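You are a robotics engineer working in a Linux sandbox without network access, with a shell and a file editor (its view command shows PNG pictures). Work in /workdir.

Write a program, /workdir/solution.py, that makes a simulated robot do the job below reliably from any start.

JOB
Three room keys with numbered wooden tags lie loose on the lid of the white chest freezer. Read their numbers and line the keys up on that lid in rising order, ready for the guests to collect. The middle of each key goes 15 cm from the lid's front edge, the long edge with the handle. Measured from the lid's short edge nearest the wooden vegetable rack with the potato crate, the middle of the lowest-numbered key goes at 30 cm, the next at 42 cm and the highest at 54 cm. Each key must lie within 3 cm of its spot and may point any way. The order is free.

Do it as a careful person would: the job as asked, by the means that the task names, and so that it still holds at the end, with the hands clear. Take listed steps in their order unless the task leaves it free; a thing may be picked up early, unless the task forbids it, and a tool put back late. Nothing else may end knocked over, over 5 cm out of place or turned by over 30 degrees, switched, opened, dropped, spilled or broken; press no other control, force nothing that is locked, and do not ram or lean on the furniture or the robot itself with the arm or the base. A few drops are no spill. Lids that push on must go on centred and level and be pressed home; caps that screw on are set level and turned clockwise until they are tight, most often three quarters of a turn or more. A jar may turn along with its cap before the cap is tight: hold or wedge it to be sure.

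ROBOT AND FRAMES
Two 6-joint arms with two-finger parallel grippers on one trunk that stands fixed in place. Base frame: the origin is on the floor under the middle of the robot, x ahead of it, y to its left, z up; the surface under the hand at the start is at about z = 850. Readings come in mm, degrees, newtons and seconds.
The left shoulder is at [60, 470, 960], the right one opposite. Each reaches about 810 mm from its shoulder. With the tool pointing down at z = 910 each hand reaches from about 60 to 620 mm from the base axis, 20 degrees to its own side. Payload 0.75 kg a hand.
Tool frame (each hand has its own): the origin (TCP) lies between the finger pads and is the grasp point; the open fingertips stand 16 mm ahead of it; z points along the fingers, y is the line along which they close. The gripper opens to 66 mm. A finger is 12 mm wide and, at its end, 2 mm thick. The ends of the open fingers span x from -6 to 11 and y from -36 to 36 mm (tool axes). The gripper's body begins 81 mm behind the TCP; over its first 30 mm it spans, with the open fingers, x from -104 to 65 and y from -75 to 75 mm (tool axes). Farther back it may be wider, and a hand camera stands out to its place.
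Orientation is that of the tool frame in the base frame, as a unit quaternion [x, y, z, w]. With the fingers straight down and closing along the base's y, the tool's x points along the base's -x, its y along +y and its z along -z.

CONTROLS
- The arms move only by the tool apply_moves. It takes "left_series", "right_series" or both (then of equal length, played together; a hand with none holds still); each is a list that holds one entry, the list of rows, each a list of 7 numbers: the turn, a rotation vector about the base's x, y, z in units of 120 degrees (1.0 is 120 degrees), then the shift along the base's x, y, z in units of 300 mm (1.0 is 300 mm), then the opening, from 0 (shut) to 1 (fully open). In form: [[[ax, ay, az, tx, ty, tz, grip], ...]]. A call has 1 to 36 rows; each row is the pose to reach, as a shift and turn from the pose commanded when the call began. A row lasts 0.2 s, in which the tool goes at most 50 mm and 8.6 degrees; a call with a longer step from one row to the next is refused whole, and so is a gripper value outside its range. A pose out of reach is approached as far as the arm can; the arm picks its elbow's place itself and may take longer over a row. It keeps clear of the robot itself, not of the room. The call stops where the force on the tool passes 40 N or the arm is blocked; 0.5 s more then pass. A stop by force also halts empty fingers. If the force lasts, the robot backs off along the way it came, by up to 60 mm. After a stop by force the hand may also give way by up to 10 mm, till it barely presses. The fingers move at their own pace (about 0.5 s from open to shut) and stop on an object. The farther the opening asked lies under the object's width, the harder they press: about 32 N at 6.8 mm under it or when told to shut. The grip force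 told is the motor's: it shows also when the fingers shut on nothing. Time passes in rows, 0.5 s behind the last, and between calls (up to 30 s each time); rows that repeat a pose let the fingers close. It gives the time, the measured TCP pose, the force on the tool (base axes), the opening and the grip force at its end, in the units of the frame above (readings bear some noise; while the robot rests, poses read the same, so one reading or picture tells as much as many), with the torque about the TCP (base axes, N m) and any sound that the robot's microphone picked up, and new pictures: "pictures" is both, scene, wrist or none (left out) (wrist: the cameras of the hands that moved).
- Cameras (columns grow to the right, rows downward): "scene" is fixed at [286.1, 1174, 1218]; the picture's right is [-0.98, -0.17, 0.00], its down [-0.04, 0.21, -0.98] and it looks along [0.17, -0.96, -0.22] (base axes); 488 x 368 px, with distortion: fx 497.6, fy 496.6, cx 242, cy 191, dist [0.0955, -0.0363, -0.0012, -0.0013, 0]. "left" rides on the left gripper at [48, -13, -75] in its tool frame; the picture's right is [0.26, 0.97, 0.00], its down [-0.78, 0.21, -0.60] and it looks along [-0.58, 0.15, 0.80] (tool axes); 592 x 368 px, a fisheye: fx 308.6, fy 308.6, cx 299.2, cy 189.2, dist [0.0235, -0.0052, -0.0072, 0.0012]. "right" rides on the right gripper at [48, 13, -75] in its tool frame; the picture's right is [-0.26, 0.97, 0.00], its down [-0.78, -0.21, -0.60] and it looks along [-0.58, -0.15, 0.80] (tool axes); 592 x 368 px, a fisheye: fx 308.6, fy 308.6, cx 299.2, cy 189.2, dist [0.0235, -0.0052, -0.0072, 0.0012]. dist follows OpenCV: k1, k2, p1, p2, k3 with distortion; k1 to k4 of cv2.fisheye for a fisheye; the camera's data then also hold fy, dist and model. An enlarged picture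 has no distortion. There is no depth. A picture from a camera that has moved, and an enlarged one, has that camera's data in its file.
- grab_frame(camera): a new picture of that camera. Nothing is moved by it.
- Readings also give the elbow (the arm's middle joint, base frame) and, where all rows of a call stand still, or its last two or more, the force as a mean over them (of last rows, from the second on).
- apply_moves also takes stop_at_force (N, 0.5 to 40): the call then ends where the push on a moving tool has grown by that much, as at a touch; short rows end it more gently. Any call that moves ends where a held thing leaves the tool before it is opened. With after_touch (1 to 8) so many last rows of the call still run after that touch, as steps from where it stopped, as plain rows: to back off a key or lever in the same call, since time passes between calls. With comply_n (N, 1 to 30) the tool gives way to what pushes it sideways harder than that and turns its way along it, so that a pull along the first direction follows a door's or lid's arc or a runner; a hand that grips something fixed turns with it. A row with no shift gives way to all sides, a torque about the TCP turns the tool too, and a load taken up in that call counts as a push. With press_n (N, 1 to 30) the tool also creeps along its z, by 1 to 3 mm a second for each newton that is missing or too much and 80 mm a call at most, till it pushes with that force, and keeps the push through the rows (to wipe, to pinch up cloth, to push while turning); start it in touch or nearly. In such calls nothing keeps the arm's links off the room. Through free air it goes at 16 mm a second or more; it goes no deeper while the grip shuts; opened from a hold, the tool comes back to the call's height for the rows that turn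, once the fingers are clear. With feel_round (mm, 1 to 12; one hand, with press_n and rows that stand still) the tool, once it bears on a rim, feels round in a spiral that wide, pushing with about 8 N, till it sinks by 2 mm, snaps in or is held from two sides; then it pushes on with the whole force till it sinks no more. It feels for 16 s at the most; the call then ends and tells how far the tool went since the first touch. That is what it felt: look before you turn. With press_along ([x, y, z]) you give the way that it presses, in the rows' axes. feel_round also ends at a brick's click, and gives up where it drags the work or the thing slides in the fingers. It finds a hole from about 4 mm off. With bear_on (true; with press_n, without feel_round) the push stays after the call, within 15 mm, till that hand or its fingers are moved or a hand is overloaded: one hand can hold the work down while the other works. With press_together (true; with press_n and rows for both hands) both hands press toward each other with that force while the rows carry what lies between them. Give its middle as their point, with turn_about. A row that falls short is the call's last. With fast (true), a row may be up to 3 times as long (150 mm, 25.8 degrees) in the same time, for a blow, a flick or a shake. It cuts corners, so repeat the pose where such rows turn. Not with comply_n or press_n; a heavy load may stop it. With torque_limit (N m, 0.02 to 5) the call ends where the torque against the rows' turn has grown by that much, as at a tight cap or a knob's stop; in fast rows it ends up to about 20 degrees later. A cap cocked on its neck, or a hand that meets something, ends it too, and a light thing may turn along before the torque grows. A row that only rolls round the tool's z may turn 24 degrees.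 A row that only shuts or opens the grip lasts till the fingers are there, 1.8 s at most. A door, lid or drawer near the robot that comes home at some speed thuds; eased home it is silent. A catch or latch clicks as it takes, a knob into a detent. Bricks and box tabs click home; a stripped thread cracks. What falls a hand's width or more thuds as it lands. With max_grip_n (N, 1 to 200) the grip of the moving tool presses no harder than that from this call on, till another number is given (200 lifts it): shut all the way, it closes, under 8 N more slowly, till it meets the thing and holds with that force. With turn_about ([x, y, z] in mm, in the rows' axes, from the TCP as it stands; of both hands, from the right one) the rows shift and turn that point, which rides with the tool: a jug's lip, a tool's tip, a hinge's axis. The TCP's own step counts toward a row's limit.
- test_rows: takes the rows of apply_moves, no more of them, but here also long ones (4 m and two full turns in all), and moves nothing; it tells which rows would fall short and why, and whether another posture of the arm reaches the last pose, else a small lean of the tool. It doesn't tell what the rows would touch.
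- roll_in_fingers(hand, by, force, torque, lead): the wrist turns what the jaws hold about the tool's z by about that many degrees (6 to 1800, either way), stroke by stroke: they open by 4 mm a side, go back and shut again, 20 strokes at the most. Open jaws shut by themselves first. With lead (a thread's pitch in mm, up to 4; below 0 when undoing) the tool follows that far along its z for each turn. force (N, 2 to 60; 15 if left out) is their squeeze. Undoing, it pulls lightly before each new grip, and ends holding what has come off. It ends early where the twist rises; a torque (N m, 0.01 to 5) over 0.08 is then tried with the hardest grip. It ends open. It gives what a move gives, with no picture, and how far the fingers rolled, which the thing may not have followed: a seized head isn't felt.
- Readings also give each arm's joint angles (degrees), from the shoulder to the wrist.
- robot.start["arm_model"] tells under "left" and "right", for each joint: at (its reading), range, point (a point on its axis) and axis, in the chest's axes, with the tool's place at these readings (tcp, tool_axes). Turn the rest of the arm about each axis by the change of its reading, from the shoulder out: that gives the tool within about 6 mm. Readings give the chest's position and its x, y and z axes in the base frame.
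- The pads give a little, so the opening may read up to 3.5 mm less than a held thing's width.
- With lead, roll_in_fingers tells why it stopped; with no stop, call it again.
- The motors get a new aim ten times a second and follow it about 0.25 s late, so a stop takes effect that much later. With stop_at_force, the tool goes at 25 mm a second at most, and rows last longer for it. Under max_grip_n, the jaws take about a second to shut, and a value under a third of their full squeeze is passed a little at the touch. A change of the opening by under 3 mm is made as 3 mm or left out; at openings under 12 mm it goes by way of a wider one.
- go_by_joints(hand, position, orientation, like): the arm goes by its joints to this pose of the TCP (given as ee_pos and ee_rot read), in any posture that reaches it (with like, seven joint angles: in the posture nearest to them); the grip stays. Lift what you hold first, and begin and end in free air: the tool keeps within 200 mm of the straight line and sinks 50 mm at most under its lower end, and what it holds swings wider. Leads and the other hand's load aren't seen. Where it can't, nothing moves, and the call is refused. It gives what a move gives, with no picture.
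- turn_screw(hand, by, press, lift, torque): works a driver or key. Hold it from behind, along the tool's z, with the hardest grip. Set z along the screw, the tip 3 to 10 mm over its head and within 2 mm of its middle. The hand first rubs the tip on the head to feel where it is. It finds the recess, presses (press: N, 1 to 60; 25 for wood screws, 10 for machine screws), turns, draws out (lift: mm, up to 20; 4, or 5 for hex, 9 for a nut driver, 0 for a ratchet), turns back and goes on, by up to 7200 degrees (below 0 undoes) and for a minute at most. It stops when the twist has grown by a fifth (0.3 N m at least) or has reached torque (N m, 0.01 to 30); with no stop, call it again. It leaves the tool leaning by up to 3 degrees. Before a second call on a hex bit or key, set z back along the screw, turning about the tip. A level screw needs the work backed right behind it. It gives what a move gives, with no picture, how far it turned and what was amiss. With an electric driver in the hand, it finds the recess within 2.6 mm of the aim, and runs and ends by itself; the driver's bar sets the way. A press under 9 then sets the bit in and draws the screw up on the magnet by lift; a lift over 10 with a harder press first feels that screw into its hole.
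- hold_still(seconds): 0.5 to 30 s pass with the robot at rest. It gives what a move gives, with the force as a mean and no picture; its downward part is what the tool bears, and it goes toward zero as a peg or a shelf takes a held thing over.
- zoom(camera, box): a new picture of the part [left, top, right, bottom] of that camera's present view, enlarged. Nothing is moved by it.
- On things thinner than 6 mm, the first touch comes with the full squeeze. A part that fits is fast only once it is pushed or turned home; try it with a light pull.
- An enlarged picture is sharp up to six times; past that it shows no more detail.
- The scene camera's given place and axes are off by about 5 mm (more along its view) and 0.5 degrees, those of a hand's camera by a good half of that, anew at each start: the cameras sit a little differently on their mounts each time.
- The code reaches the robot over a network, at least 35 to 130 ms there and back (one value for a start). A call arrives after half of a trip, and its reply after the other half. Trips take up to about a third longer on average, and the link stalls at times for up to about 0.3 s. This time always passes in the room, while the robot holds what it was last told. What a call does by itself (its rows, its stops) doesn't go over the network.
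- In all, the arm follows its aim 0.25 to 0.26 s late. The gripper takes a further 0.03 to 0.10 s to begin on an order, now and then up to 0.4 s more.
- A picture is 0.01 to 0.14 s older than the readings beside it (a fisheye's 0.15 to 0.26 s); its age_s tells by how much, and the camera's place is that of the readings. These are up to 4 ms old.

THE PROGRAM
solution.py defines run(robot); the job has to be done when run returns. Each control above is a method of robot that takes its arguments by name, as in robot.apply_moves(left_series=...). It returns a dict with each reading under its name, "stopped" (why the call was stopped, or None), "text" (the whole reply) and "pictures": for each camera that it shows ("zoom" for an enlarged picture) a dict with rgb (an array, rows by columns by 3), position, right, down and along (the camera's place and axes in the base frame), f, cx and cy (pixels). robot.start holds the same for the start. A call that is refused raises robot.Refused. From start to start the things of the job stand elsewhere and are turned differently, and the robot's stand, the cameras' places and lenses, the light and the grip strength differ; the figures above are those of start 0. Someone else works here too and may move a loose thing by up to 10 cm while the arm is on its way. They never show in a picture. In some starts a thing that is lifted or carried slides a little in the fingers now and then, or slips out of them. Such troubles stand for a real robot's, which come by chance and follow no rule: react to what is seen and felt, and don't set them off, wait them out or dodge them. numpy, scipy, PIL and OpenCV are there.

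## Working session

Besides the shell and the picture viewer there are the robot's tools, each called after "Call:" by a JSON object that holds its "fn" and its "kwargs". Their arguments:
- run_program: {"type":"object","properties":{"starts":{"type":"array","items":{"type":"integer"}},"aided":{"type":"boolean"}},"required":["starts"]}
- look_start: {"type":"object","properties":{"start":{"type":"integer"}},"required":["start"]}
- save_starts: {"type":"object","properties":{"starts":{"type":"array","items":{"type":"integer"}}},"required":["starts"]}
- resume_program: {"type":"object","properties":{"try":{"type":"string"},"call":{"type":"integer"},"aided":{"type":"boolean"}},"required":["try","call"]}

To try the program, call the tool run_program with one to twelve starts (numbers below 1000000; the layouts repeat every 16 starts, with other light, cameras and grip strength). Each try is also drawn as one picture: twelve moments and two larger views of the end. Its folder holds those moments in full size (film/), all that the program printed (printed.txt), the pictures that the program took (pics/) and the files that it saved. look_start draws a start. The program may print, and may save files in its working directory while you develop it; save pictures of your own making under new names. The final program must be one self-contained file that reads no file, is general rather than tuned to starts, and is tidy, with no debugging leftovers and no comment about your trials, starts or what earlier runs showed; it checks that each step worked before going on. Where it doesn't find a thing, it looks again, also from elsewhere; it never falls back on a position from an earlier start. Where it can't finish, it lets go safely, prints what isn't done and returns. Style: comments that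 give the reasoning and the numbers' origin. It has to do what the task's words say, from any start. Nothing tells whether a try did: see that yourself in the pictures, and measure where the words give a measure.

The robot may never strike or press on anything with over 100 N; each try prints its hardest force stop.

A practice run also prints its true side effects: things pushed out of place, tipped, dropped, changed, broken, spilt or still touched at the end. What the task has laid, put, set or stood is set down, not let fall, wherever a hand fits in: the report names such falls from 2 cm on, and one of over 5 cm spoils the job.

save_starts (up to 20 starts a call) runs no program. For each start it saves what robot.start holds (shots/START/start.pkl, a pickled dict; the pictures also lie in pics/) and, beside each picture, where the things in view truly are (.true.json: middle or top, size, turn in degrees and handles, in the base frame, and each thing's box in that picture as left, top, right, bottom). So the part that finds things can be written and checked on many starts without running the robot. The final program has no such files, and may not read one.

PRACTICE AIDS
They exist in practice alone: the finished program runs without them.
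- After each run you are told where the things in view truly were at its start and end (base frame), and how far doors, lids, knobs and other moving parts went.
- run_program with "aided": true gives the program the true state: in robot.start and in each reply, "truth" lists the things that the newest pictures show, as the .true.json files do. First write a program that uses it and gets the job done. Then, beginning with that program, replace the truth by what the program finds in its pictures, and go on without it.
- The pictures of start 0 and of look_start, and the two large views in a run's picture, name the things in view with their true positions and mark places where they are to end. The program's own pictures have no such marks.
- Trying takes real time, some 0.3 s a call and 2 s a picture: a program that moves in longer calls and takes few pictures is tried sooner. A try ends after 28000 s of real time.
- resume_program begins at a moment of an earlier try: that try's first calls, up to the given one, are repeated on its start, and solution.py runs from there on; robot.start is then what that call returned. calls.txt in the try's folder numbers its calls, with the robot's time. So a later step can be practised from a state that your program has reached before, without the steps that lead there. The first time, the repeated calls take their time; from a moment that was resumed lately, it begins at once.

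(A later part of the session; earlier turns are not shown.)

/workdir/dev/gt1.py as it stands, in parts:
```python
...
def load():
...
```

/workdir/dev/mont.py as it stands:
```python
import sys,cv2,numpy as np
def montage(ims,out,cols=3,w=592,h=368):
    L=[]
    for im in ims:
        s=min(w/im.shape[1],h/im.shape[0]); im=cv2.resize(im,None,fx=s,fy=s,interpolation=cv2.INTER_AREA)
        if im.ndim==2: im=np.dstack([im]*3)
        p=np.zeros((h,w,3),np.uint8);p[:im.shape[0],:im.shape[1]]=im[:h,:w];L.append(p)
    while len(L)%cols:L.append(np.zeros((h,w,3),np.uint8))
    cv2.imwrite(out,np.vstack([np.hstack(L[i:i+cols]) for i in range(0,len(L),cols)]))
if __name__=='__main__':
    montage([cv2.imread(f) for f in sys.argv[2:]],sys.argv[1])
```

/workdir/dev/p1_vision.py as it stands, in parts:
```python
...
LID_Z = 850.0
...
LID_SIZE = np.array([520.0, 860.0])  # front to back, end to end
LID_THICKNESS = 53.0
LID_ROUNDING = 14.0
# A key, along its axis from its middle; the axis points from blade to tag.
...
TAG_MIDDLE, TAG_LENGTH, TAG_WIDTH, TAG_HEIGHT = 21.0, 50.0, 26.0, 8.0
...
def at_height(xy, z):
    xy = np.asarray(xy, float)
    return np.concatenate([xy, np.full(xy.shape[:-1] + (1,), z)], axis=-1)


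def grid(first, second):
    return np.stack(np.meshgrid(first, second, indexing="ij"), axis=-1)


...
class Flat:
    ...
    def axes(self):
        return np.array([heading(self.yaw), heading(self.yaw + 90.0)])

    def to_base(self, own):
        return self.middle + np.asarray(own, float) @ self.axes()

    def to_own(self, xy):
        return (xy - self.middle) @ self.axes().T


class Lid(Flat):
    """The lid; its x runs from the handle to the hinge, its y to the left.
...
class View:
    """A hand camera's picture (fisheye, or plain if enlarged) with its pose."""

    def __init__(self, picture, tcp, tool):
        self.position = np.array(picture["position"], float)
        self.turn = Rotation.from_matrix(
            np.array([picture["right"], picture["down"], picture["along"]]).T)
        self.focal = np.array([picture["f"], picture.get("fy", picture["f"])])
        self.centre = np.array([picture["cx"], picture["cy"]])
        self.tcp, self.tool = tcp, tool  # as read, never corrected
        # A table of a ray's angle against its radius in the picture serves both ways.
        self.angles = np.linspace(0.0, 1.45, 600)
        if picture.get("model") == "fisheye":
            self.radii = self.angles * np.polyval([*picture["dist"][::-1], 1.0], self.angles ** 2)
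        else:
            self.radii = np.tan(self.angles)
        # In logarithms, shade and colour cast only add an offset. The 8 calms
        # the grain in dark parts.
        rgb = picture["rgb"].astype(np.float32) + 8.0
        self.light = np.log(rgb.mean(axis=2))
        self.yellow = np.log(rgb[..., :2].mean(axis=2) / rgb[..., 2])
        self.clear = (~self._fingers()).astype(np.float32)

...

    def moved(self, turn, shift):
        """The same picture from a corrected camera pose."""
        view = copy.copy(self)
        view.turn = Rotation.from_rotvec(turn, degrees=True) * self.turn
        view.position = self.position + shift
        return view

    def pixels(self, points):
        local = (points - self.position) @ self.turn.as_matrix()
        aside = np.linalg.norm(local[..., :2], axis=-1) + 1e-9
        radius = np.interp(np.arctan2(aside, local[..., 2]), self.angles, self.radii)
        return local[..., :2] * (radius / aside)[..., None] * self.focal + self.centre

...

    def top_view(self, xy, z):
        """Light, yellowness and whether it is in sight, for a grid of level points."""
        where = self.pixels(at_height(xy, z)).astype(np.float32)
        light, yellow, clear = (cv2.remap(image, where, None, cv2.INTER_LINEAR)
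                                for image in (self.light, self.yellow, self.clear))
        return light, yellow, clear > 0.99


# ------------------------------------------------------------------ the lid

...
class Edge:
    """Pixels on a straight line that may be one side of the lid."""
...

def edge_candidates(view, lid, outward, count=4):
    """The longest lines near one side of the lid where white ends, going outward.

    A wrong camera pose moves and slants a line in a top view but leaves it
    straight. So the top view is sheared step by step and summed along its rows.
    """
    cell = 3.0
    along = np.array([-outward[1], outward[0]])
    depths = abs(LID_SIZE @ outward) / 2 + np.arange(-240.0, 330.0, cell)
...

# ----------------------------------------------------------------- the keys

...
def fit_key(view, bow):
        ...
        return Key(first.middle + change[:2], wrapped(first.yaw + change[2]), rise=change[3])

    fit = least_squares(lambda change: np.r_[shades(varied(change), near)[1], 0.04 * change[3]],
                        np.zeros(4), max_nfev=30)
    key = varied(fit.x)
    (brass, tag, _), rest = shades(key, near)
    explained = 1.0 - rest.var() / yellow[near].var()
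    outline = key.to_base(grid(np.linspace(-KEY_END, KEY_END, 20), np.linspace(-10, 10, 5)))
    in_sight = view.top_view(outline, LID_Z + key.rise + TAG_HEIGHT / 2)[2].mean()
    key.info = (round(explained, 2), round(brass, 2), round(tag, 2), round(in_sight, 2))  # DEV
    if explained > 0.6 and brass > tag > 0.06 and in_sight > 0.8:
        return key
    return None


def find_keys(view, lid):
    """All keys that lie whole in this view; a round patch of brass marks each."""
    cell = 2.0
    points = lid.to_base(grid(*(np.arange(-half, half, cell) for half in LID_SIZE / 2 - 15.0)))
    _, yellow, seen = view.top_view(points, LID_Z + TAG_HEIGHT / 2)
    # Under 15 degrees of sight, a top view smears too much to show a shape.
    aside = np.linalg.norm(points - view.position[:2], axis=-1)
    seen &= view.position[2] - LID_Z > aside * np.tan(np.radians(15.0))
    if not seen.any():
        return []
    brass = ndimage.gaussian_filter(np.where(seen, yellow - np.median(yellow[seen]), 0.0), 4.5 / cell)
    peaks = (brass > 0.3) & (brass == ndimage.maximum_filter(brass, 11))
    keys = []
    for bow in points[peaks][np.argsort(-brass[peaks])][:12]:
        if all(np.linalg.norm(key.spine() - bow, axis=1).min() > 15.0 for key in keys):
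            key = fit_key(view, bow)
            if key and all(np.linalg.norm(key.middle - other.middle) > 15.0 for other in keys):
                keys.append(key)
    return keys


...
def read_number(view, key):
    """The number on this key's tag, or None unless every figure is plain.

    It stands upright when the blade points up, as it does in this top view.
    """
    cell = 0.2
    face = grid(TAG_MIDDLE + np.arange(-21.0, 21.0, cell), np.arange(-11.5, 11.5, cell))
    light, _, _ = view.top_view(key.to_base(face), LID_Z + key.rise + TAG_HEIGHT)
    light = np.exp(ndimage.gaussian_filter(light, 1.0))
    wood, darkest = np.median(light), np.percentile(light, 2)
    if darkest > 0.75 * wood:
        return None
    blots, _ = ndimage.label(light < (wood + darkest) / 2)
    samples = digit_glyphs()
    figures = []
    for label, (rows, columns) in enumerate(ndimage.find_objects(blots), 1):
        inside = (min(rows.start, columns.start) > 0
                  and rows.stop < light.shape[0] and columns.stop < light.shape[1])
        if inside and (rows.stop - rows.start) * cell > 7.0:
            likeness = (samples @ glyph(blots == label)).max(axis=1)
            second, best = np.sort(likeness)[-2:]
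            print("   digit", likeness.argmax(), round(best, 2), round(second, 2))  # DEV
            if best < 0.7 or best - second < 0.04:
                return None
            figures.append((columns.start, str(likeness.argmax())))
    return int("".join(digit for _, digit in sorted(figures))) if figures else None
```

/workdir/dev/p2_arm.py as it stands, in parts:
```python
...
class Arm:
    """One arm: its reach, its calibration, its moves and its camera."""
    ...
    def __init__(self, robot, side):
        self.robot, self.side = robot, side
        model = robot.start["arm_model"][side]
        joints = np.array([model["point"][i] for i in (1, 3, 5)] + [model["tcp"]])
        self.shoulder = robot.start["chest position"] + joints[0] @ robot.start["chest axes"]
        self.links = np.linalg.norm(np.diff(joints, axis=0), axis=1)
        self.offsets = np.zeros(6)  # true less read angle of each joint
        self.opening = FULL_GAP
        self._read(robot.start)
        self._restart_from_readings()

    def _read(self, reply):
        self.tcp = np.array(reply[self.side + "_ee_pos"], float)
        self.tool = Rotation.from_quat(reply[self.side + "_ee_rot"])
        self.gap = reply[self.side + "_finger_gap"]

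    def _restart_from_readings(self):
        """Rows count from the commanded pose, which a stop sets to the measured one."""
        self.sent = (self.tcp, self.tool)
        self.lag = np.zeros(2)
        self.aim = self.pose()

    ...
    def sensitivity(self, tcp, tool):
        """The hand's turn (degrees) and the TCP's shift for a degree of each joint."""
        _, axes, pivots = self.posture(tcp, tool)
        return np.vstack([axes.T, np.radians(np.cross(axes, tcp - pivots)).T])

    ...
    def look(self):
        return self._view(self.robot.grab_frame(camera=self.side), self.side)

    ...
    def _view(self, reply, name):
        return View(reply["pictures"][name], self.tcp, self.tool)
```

```bash
cd /workdir/dev; python3 - <<'E'
import re
s=open('p1_vision.py').read()
a=s.index('def edge_candidates');b=s.index('# ----------------------------------------------------------------- the keys')
new='''def smooth_white(view):
    """The large, even, bright patches of a picture; soft shadows belong to them."""
    steep = ndimage.gaussian_gradient_magnitude(view.light, 1.5) > 0.03
    patches, count = ndimage.label(ndimage.binary_opening(~steep, iterations=2))
    labels = np.arange(1, count + 1)
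    bright = view.light > np.percentile(view.light, 85) - 0.3
    return np.isin(patches, labels[ndimage.sum_labels(bright, patches, labels) > 800])


def edge_candidates(view, lid, outward, white):
    """The four longest lines near one side of the lid where white ends, going outward.

    A wrong camera pose moves and slants a line in a top view but leaves it
    straight, so the points of steepest drop vote for a slant and an offset.
    """
    cell = 3.0
    along = np.array([-outward[1], outward[0]])
    depths = abs(LID_SIZE @ outward) / 2 + np.arange(-240.0, 400.0, cell)
    reach = abs(LID_SIZE @ along) / 2 + 150.0
    stations = np.arange(-reach, reach, cell)
    points = lid.to_base(grid(depths, stations) @ [outward, along])
    # The floor is darker than the lid; wall and wood are yellower.
    whiteness = ndimage.gaussian_filter(view.top_view(view.light - 2 * view.yellow, points), 1.0)
    drop = np.roll(whiteness, 2, axis=0) - np.roll(whiteness, -2, axis=0)
    crest = ((drop > 0.06) & (drop == ndimage.maximum_filter1d(drop, 5, axis=0))
             & (drop - ndimage.uniform_filter1d(drop, 13, axis=0) > 0.025)  # sharper than a shadow
             & (np.roll(view.top_view(white, points), 9, axis=0) > 0.5)
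             & ndimage.binary_erosion(view.in_sight(points), iterations=4))
    runs, _ = ndimage.label(crest, np.ones((3, 3)))
    rows, columns = np.nonzero(crest & (np.bincount(runs.ravel())[runs] * cell > 25.0))
    depth, station = depths[rows], stations[columns]
    slants = np.arange(-0.4, 0.4, 0.005)
    bins = np.arange(depths[0] - reach, depths[-1] + reach, cell)
    edges = []
    while len(edges) < 4:
        votes = np.array([np.histogram(depth - slant * station, bins)[0] for slant in slants])
        votes = votes[:, :-1] + votes[:, 1:]
        if votes.max() * cell < 80.0:
            break
        best, offset = np.unravel_index(votes.argmax(), votes.shape)
        gap = np.abs(depth - slants[best] * station - bins[offset + 1])
        line = np.polyfit(station[gap < 1.5 * cell], depth[gap < 1.5 * cell], 1)
        marks = np.sort(station[gap < 1.5 * cell])[3::8]
        marks = lid.to_base(np.c_[np.polyval(line, marks), marks] @ [outward, along])
        edges.append(Edge(outward, view.pixels(at_height(marks, LID_Z))))
        depth, station = depth[gap > 2 * cell], station[gap > 2 * cell]
    return edges


def find_edges(view, lid):
    """The candidates for each of the four sides of a lid that lies about here."""
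    white = smooth_white(view).astype(np.float32)
    return [edge_candidates(view, lid, np.array(outward, float), white)
            for outward in ((-1, 0), (1, 0), (0, -1), (0, 1))]


def edge_misfit(view, lid, edge):
    """By how many pixels an edge's rays miss grazing the lid's rounded rim."""
    rays = view.rays(edge.pixels)
    out, fall = rays[:, :2] @ (edge.outward @ lid.axes()), rays[:, 2]
    to_edge = abs(LID_SIZE @ edge.outward) / 2 - lid.to_own(view.position[:2]) @ edge.outward
    to_rim = np.array([to_edge, LID_Z - view.position[2]]) - LID_ROUNDING
    passes = (to_rim[0] * fall - to_rim[1] * out) / np.hypot(out, fall)
    distance = np.linalg.norm(to_rim) / np.hypot(out, fall)
    return (passes - LID_ROUNDING) / distance * view.focal[0]


'''
s=s[:a]+new+s[b:]
a=s.index('    def top_view');b=s.index('# ------------------------------------------------------------------ the lid')
s=s[:a]+'''    def top_view(self, image, xy, z=LID_Z):
        """An image of this view, sampled at a grid of level points."""
        return cv2.remap(image, self.pixels(at_height(xy, z)).astype(np.float32), None, cv2.INTER_LINEAR)

    def in_sight(self, xy, z=LID_Z):
        return self.top_view(self.clear, xy, z) > 0.99


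'''+s[b:]
s=s.replace("view.top_view(outline, LID_Z + key.rise + TAG_HEIGHT / 2)[2].mean()","view.in_sight(outline, LID_Z + key.rise + TAG_HEIGHT / 2).mean()")
s=s.replace("    _, yellow, seen = view.top_view(points, LID_Z + TAG_HEIGHT / 2)\n","    yellow = view.top_view(view.yellow, points, LID_Z + TAG_HEIGHT / 2)\n    seen = view.in_sight(points, LID_Z + TAG_HEIGHT / 2)\n")
s=s.replace("light, _, _ = view.top_view(key.to_base(face)","light = view.top_view(view.light, key.to_base(face)")
s=s.replace("LID_THICKNESS = 53.0\n","")
open('p1_vision.py','w').write(s)
E
cat > p3_cal.py <<'E'


# -------------------------------------------------------------- calibration

class Calibration:
    """The lid's place and the arms' errors that best explain the edges seen.

    The unknowns are the lid's x, y and yaw and, for each arm, the offsets of its
    six joints and its camera's turn and shift on the mount.
    """

    # The robot stands about square before the lid. The wrist's small joints
    # carry most of the 2 to 6 degrees of error; the mount's figures are given.
    LID_DOUBT = [150.0, 150.0, 2.0]
    ARM_DOUBT = [1.5] * 3 + [3.5] * 3 + [0.3] * 3 + [2.0] * 3
    TCP_DOUBT = 4.0  # the fingertips are only some millimetres from their reading

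    def __init__(self, arms, guess):
        self.arms, self.guess = arms, guess
        self.doubt = np.array(self.LID_DOUBT + self.ARM_DOUBT * len(arms))
        self.values = np.zeros(len(self.doubt))
        self.evidence = []  # (view, its edges of the lid)

    def lid(self, values):
        return Lid(self.guess + values[:2], values[2])

    def errors(self, values, arm):
        return values[3:].reshape(len(self.arms), -1)[self.arms.index(arm)]

    def _fit(self, evidence, values):
        def residuals(scaled):
            values = scaled * self.doubt
            lid, parts = self.lid(values), [scaled]
            for arm, view, edges in evidence:
                errors = self.errors(values, arm)
                true = view.corrected(errors)
                parts += [edge_misfit(true, lid, edge) / 1.5 for edge in edges]
                views = sum(arm is other for other, _, _ in evidence)
                parts.append(view.sensitivity[3:] @ errors[:6] / self.TCP_DOUBT / np.sqrt(views))
            return np.concatenate(parts)

        return least_squares(residuals, values / self.doubt, max_nfev=12).x * self.doubt

    def _match(self, arm, sightings, values, gate):
        """Of each side in each view, the candidate within gate pixels of its due place."""
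        evidence, lid = [], self.lid(values)
        for view, sides in sightings:
            true = view.corrected(self.errors(values, arm))
            edges = []
            for side in sides:
                close = [edge for edge in side if np.abs(edge_misfit(true, lid, edge)).max() < gate]
                edges += close[:1]
            evidence.append((arm, view, edges))
        return evidence

    def add(self, arm, views):
        """Calibrate an arm on its views of the lid; tell whether they sufficed.

        The handle, shadows and the furniture give lines too. So sets of lines in
        one view each propose a solution, and the one that most lines in all the
        views agree with is refined.
        """
        def length(evidence):
            return sum(np.sqrt(len(edge.pixels)) for _, _, edges in evidence for edge in edges)

        sightings = [(view, find_edges(view, self.lid(self.values))) for view in views]
        seeds = [[(arm, view, [edge for edge in choice if edge])] for view, sides in sightings
                 for choice in itertools.product(*(side[:2] + [None] for side in sides))
                 if sum(edge is not None for edge in choice) == 3]
        proposals = [self._fit(seed + self.evidence, self.values)
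                     for seed in sorted(seeds, key=length, reverse=True)[:10]]
        proposals.sort(key=lambda values: -length(self._match(arm, sightings, values, 12.0)))
        for values in proposals[:3]:
            for gate in (15.0, 8.0, 4.0):
                evidence = self._match(arm, sightings, values, gate)
                values = self._fit(evidence + self.evidence, values)
            found = [tuple(edge.outward) for _, _, edges in evidence for edge in edges]
            print("  cal", arm.side, [len(e) for _, _, e in evidence], np.abs(values / self.doubt).max().round(1), self.lid(values), self.errors(values, arm).round(1))  # DEV
            # Seven lines fix twice as many figures as are truly unknown.
            if len(found) >= 7 and len(set(found)) >= 3 and np.abs(values / self.doubt)[3:].max() < 4:
                self.values = values
                self.evidence += evidence
                for each in self.arms:
                    each.errors = self.errors(values, each)
                return True
        return False
E
python3 - <<'E'
s=open('/workdir/dev/p1_vision.py').read()
s=s.replace("def __init__(self, picture, tcp, tool):","def __init__(self, picture, tcp, tool, sensitivity):")
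s=s.replace("        self.tcp, self.tool = tcp, tool  # as read, never corrected\n","        self.tcp, self.tool, self.sensitivity = tcp, tool, sensitivity  # of the hand, as read\n")
a=s.index('    def moved');b=s.index('    def pixels')
s=s[:a]+'''    def corrected(self, errors):
        """This view from where the camera truly was, given its arm's errors."""
        turn, shift = np.split(self.sensitivity @ errors[:6], 2)
        mount_turn, mount_shift = self.tool.apply(errors[6:].reshape(2, 3))
        view = copy.copy(self)
        view.turn = Rotation.from_rotvec(turn + mount_turn, degrees=True) * self.turn
        view.position = (self.tcp + shift + mount_shift
                         + Rotation.from_rotvec(turn, degrees=True).apply(self.position - self.tcp))
        return view

'''+s[b:]
open('/workdir/dev/p1_vision.py','w').write(s)
s=open('/workdir/dev/p2_arm.py').read()
s=s.replace("self.offsets = np.zeros(6)  # true less read angle of each joint","self.errors = np.zeros(12)  # of its six joints and its camera's mount; see Calibration")
s=s.replace("self.offsets","self.errors[:6]")
s=s.replace("self.tcp, self.tool)\n","self.tcp, self.tool)\n").replace('View(reply["pictures"][name], self.tcp, self.tool)','View(reply["pictures"][name], self.tcp, self.tool, self.sensitivity(self.tcp, self.tool))')
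open('/workdir/dev/p2_arm.py','w').write(s)
E
cat > t2.py <<'E'
exec(open('p1_vision.py').read()+open('p2_arm.py').read()+open('p3_cal.py').read())
import pickle,time,io,contextlib,sys,types
from mont import montage
np.set_printoptions(suppress=True,linewidth=200,legacy='1.25',precision=1)
for st in (10,3,15,4,7,0):
    log=pickle.load(open(f'/workdir/runs/006_start{st}/log.pkl','rb'))
    rb=types.SimpleNamespace(start=log[0][2]);arms=[Arm(rb,'left'),Arm(rb,'right')]
    V={a.side:[] for a in arms}
    for n,kw,o in log:
        for a in arms:
            if a.side+'_ee_pos' in o:a._read(o)
            if n=='grab_frame' and kw['camera']==a.side:
                v=a._view(o,a.side);v.o=o;V[a.side].append(v)
    print('==',st,[t['centre'] for t in log[0][2]['truth'] if 'lid' in t['name']])
    cal=Calibration(arms,np.array([560.,100]));t=time.time()
    print(cal.add(arms[0],V['left'][:5]),cal.add(arms[1],V['right'][:6]),round(time.time()-t,1))
    lid=cal.lid(cal.values);ims=[]
    for a in arms:
        for v in V[a.side]:
            w=v.corrected(a.errors);out=[]
            im=v.o['pictures'][a.side]['rgb'][...,::-1].copy()
            if v.tcp[2]>1000:
              for side in find_edges(v,lid):
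                for e in side:
                    for p in e.pixels: cv2.circle(im,(int(p[0]),int(p[1])),2,(255,0,0),-1)
            for _,vv,E in cal.evidence:
                if vv is v:
                    for e in E:
                        for p in e.pixels: cv2.circle(im,(int(p[0]),int(p[1])),3,(0,0,255),-1)
                    out.append(' '.join('FBRL'[[(-1,0),(1,0),(0,-1),(0,1)].index(tuple(e.outward))]+'%.1f'%edge_misfit(w,lid,e).mean() for e in E))
            for k in find_keys(w,lid):
                T=min((t for t in v.o['truth'] if t['name'].startswith('key')),key=lambda t:np.hypot(*(k.middle-t['centre'][:2])))
                out.append(f"{T['name'][12:]} {(k.middle-T['centre'][:2]).round(0)} {k.yaw-T['yaw']+90:.0f} r{k.rise:.0f} {k.info[0]:.2f}")
            if st in(10,15) or v.tcp[2]<1000: print(a.side[0],v.tcp.round(0),' | '.join(out))
            ims.append(im)
    if st==15: montage(ims,'m.png',4,444,276)
E
python3 t2.py
```

```text
== 10 [[578.0, 150.0, 822.0]]
  cal left [3, 3, 2, 3, 3] 1.6 Lid(middle=array([569.6, 145.8]), yaw=-0.47773672119238003) [-2.2  0.1  0.3  5.7  0.6  2.5 -0.3 -0.   0.   0.4 -0.7  0.6]
  cal right [4, 4, 3, 2, 2, 2] 1.6 Lid(middle=array([574.6, 155.4]), yaw=0.33485273768465335) [-0.8 -0.   0.1  1.6  0.   0.   0.1 -0.1  0.   0.4 -1.2 -0.9]
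True True 3.6
l [ 485.  399. 1152.] F0.0 B0.2 R-1.2 | two [-1.  8.] -1 r-5 0.89 | seven [ 0. 10.] -4 r-3 0.86
l [ 441.  402. 1153.] F0.7 B0.1 L-0.5 | four [0. 9.] -1 r-7 0.94 | two [-1.  7.] -1 r-6 0.88 | seven [ 0. 10.] -3 r-3 0.85 | seven [ 127. -196.] -171 r5 0.78
l [ 432.  250. 1102.] B0.2 L0.1 | four [ 2. 10.] -1 r-7 0.96 | two [0. 8.] -0 r-8 0.96 | seven [ 109. -180.] -25 r16 0.64
l [ 443.  200. 1072.] F0.3 B0.2 L-0.5 | seven [2. 7.] -2 r-6 0.93
l [ 422.  248. 1122.] F0.3 B0.0 L0.1
l [613. 190. 902.] four [-6. 10.] 0 r-0 0.90
l [452.  89. 904.] 
r [ 442. -199. 1074.] F-0.0 B0.7 R0.3 L-0.7 | seven [1. 1.] 1 r-3 0.93 | four [-0.  2.] 2 r-2 0.91
r [ 443. -198. 1075.] F1.0 B0.0 R-0.9 L-0.3 | two [-1.  8.] 2 r-8 0.92 | four [-0.  2.] 2 r-3 0.92
r [ 402. -200. 1116.] F0.2 B0.3 L-0.6 | seven [1. 1.] 1 r-5 0.94
r [ 422. -149. 1064.] B-0.2 R0.2 | two [0. 5.] 2 r-7 0.92 | seven [-2. -0.] -0 r-2 0.93
r [ 402.  -98. 1043.] F-1.4 R-0.2 | seven [-0.  1.] 0 r-2 0.89
r [ 443. -199. 1128.] F0.3 R-0.3
r [572. -74. 905.] seven [-3. -3.] -1 r-0 0.91
== 3 [[578.0, 200.0, 822.0]]
  cal left [2, 3, 2, 3, 2] 1.1 Lid(middle=array([577.4, 187.9]), yaw=-0.40087998719796303) [ 1.3 -0.1  0.  -3.3  1.  -4.  -0.1  0.1 -0.   0.7 -0.  -0.8]
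  cal right [3, 3, 3, 2, 2, 2] 1.6 Lid(middle=array([579.5, 199.7]), yaw=0.039599458631706295) [-0.9  0.4 -0.4 -0.2  1.2  0.1  0.2 -0.3 -0.   0.4  0.1 -0.9]
True True 3.5
l [532. 378. 904.] four [-3. 10.] 0 r-0 0.91
l [535. 107. 902.] two [ 4. 13.] 0 r-3 0.90
r [422. -23. 908.] seven [ 2. -8.] -1 r-3 0.93
== 15 [[628.0, 100.0, 822.0]]
  cal left [4, 4, 3, 3, 3] 1.7 Lid(middle=array([628.4,  95.1]), yaw=0.3112605137158988) [-0.4 -0.5  0.3  1.  -0.8  0.  -0.1 -0.1 -0.   3.4 -0.2 -0.8]
  cal right [4, 4, 3, 3, 2, 2] 2.4 Lid(middle=array([627.4, 101. ]), yaw=0.14698825976566582) [-2.6  0.4 -0.9  3.8  2.2  0.4  0.   0.2  0.1  3.4 -1.9 -2.2]
True True 4.2
l [ 483.  399. 1152.] F0.7 B0.5 R-0.3 L-0.8 | two [3. 2.] -1 r-5 0.91 | seven [4. 1.] -5 r-3 0.87
l [ 441.  402. 1154.] F0.5 B0.1 R-0.8 L-0.2 | four [3. 4.] -2 r-7 0.94 | two [3. 2.] -1 r-6 0.92
l [ 431.  251. 1102.] F-1.2 B0.0 L0.3 | two [4. 4.] 0 r-6 0.95 | four [4. 7.] -1 r-7 0.95
l [ 442.  200. 1071.] F-0.0 B0.1 L0.2
l [ 421.  249. 1122.] F0.1 B0.1 L-0.6 | four [4. 6.] 0 r-6 0.96
l [642. 211. 902.] four [1. 9.] -0 r1 0.89
l [590. 116. 902.] two [3. 9.] 1 r0 0.88 | four [-1.  7.] 1 r1 0.89
r [ 442. -200. 1075.] F0.4 B0.8 R-0.2 L-0.6 | two [ 5. -1.] 3 r-5 0.88 | four [ 4. -2.] 2 r-2 0.90
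r [ 443. -200. 1074.] F-0.3 B-0.0 R-0.2 L-0.2 | seven [ 2. -5.] -0 r-4 0.95 | two [5. 1.] 3 r-6 0.85 | four [ 4. -2.] 3 r-3 0.90
r [ 402. -202. 1113.] F0.4 B0.1 L-0.6 | seven [ 3. -1.] 0 r-6 0.94
r [ 422. -151. 1063.] F0.6 B-0.1 R0.1 | seven [ 1. -4.] 0 r-3 0.93
r [ 403. -100. 1043.] F-0.9 R-0.3
r [ 442. -198. 1125.] F0.8 R-0.0
r [ 583. -177.  905.] seven [  3. -12.] -1 r-1 0.92
== 4 [[578.0, 150.0, 822.0]]
  cal left [3, 4, 2, 3, 3] 1.1 Lid(middle=array([577.2, 142.8]), yaw=-0.5129206143117683) [-0.5 -0.1  0.8  1.3 -1.3 -0.8  0.1 -0.3 -0.  -0.6  0.7  1.4]
  cal right [4, 4, 3, 2, 2, 2] 1.7 Lid(middle=array([581.3, 154.6]), yaw=0.13460768481855848) [-1.5  0.4 -0.6  1.8  0.6  2.   0.2 -0.1  0.   3.5  0.3 -1.7]
True True 3.7
l [622. 172. 902.] four [-1. 16.] -1 r-4 0.88
l [520. 157. 905.] two [ 5. 14.] 0 r-0 0.90 | four [ 5. 15.] -0 r-1 0.91
r [ 612. -120.  905.] seven [  3. -13.] -1 r-2 0.87
== 7 [[578.0, 150.0, 822.0]]
  cal left [3, 4, 2, 3, 3] 0.7 Lid(middle=array([583.4, 142.1]), yaw=-0.39061006916681085) [-0.5 -0.1  0.2  1.2 -2.5  1.9  0.2  0.  -0.  -1.2  1.4  1.3]
  cal right [4, 4, 3, 2, 2, 2] 1.6 Lid(middle=array([584.2, 150.6]), yaw=-0.449774128695297) [-2.3  0.3 -1.1  3.5  1.4  4.1  0.  -0.2  0.1  3.1 -3.1 -3.2]
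True True 3.7
l [574. 161. 901.] four [ 4. 11.] 0 r-1 0.87
l [425. 178. 906.] two [10. 12.] -0 r-2 0.87 | four [ 5. 11.] -1 r-0 0.90
r [ 582. -129.  907.] seven [  8. -11.] -2 r-1 0.90
== 0 [[578.0, 150.0, 822.0]]
  cal left [3, 3, 2, 3, 3] 1.2 Lid(middle=array([579.5, 142.9]), yaw=0.1887175003993773) [ 1.7 -0.3  0.4 -4.3 -1.   0.5 -0.  -0.3 -0.  -0.9  2.2  0.5]
  cal right [4, 4, 3, 2, 2, 2] 2.0 Lid(middle=array([579.1, 151.1]), yaw=-0.14626164461986738) [-3.   0.1 -0.2  5.   1.1 -3.2  0.3 -0.1  0.   0.2 -1.7 -1.4]
True True 3.5
l [624. 271. 904.] four [ 0. 10.] 1 r-1 0.91
l [548. 120. 903.] two [ 5. 11.] 1 r-1 0.91
r [ 542. -148.  907.] 
```

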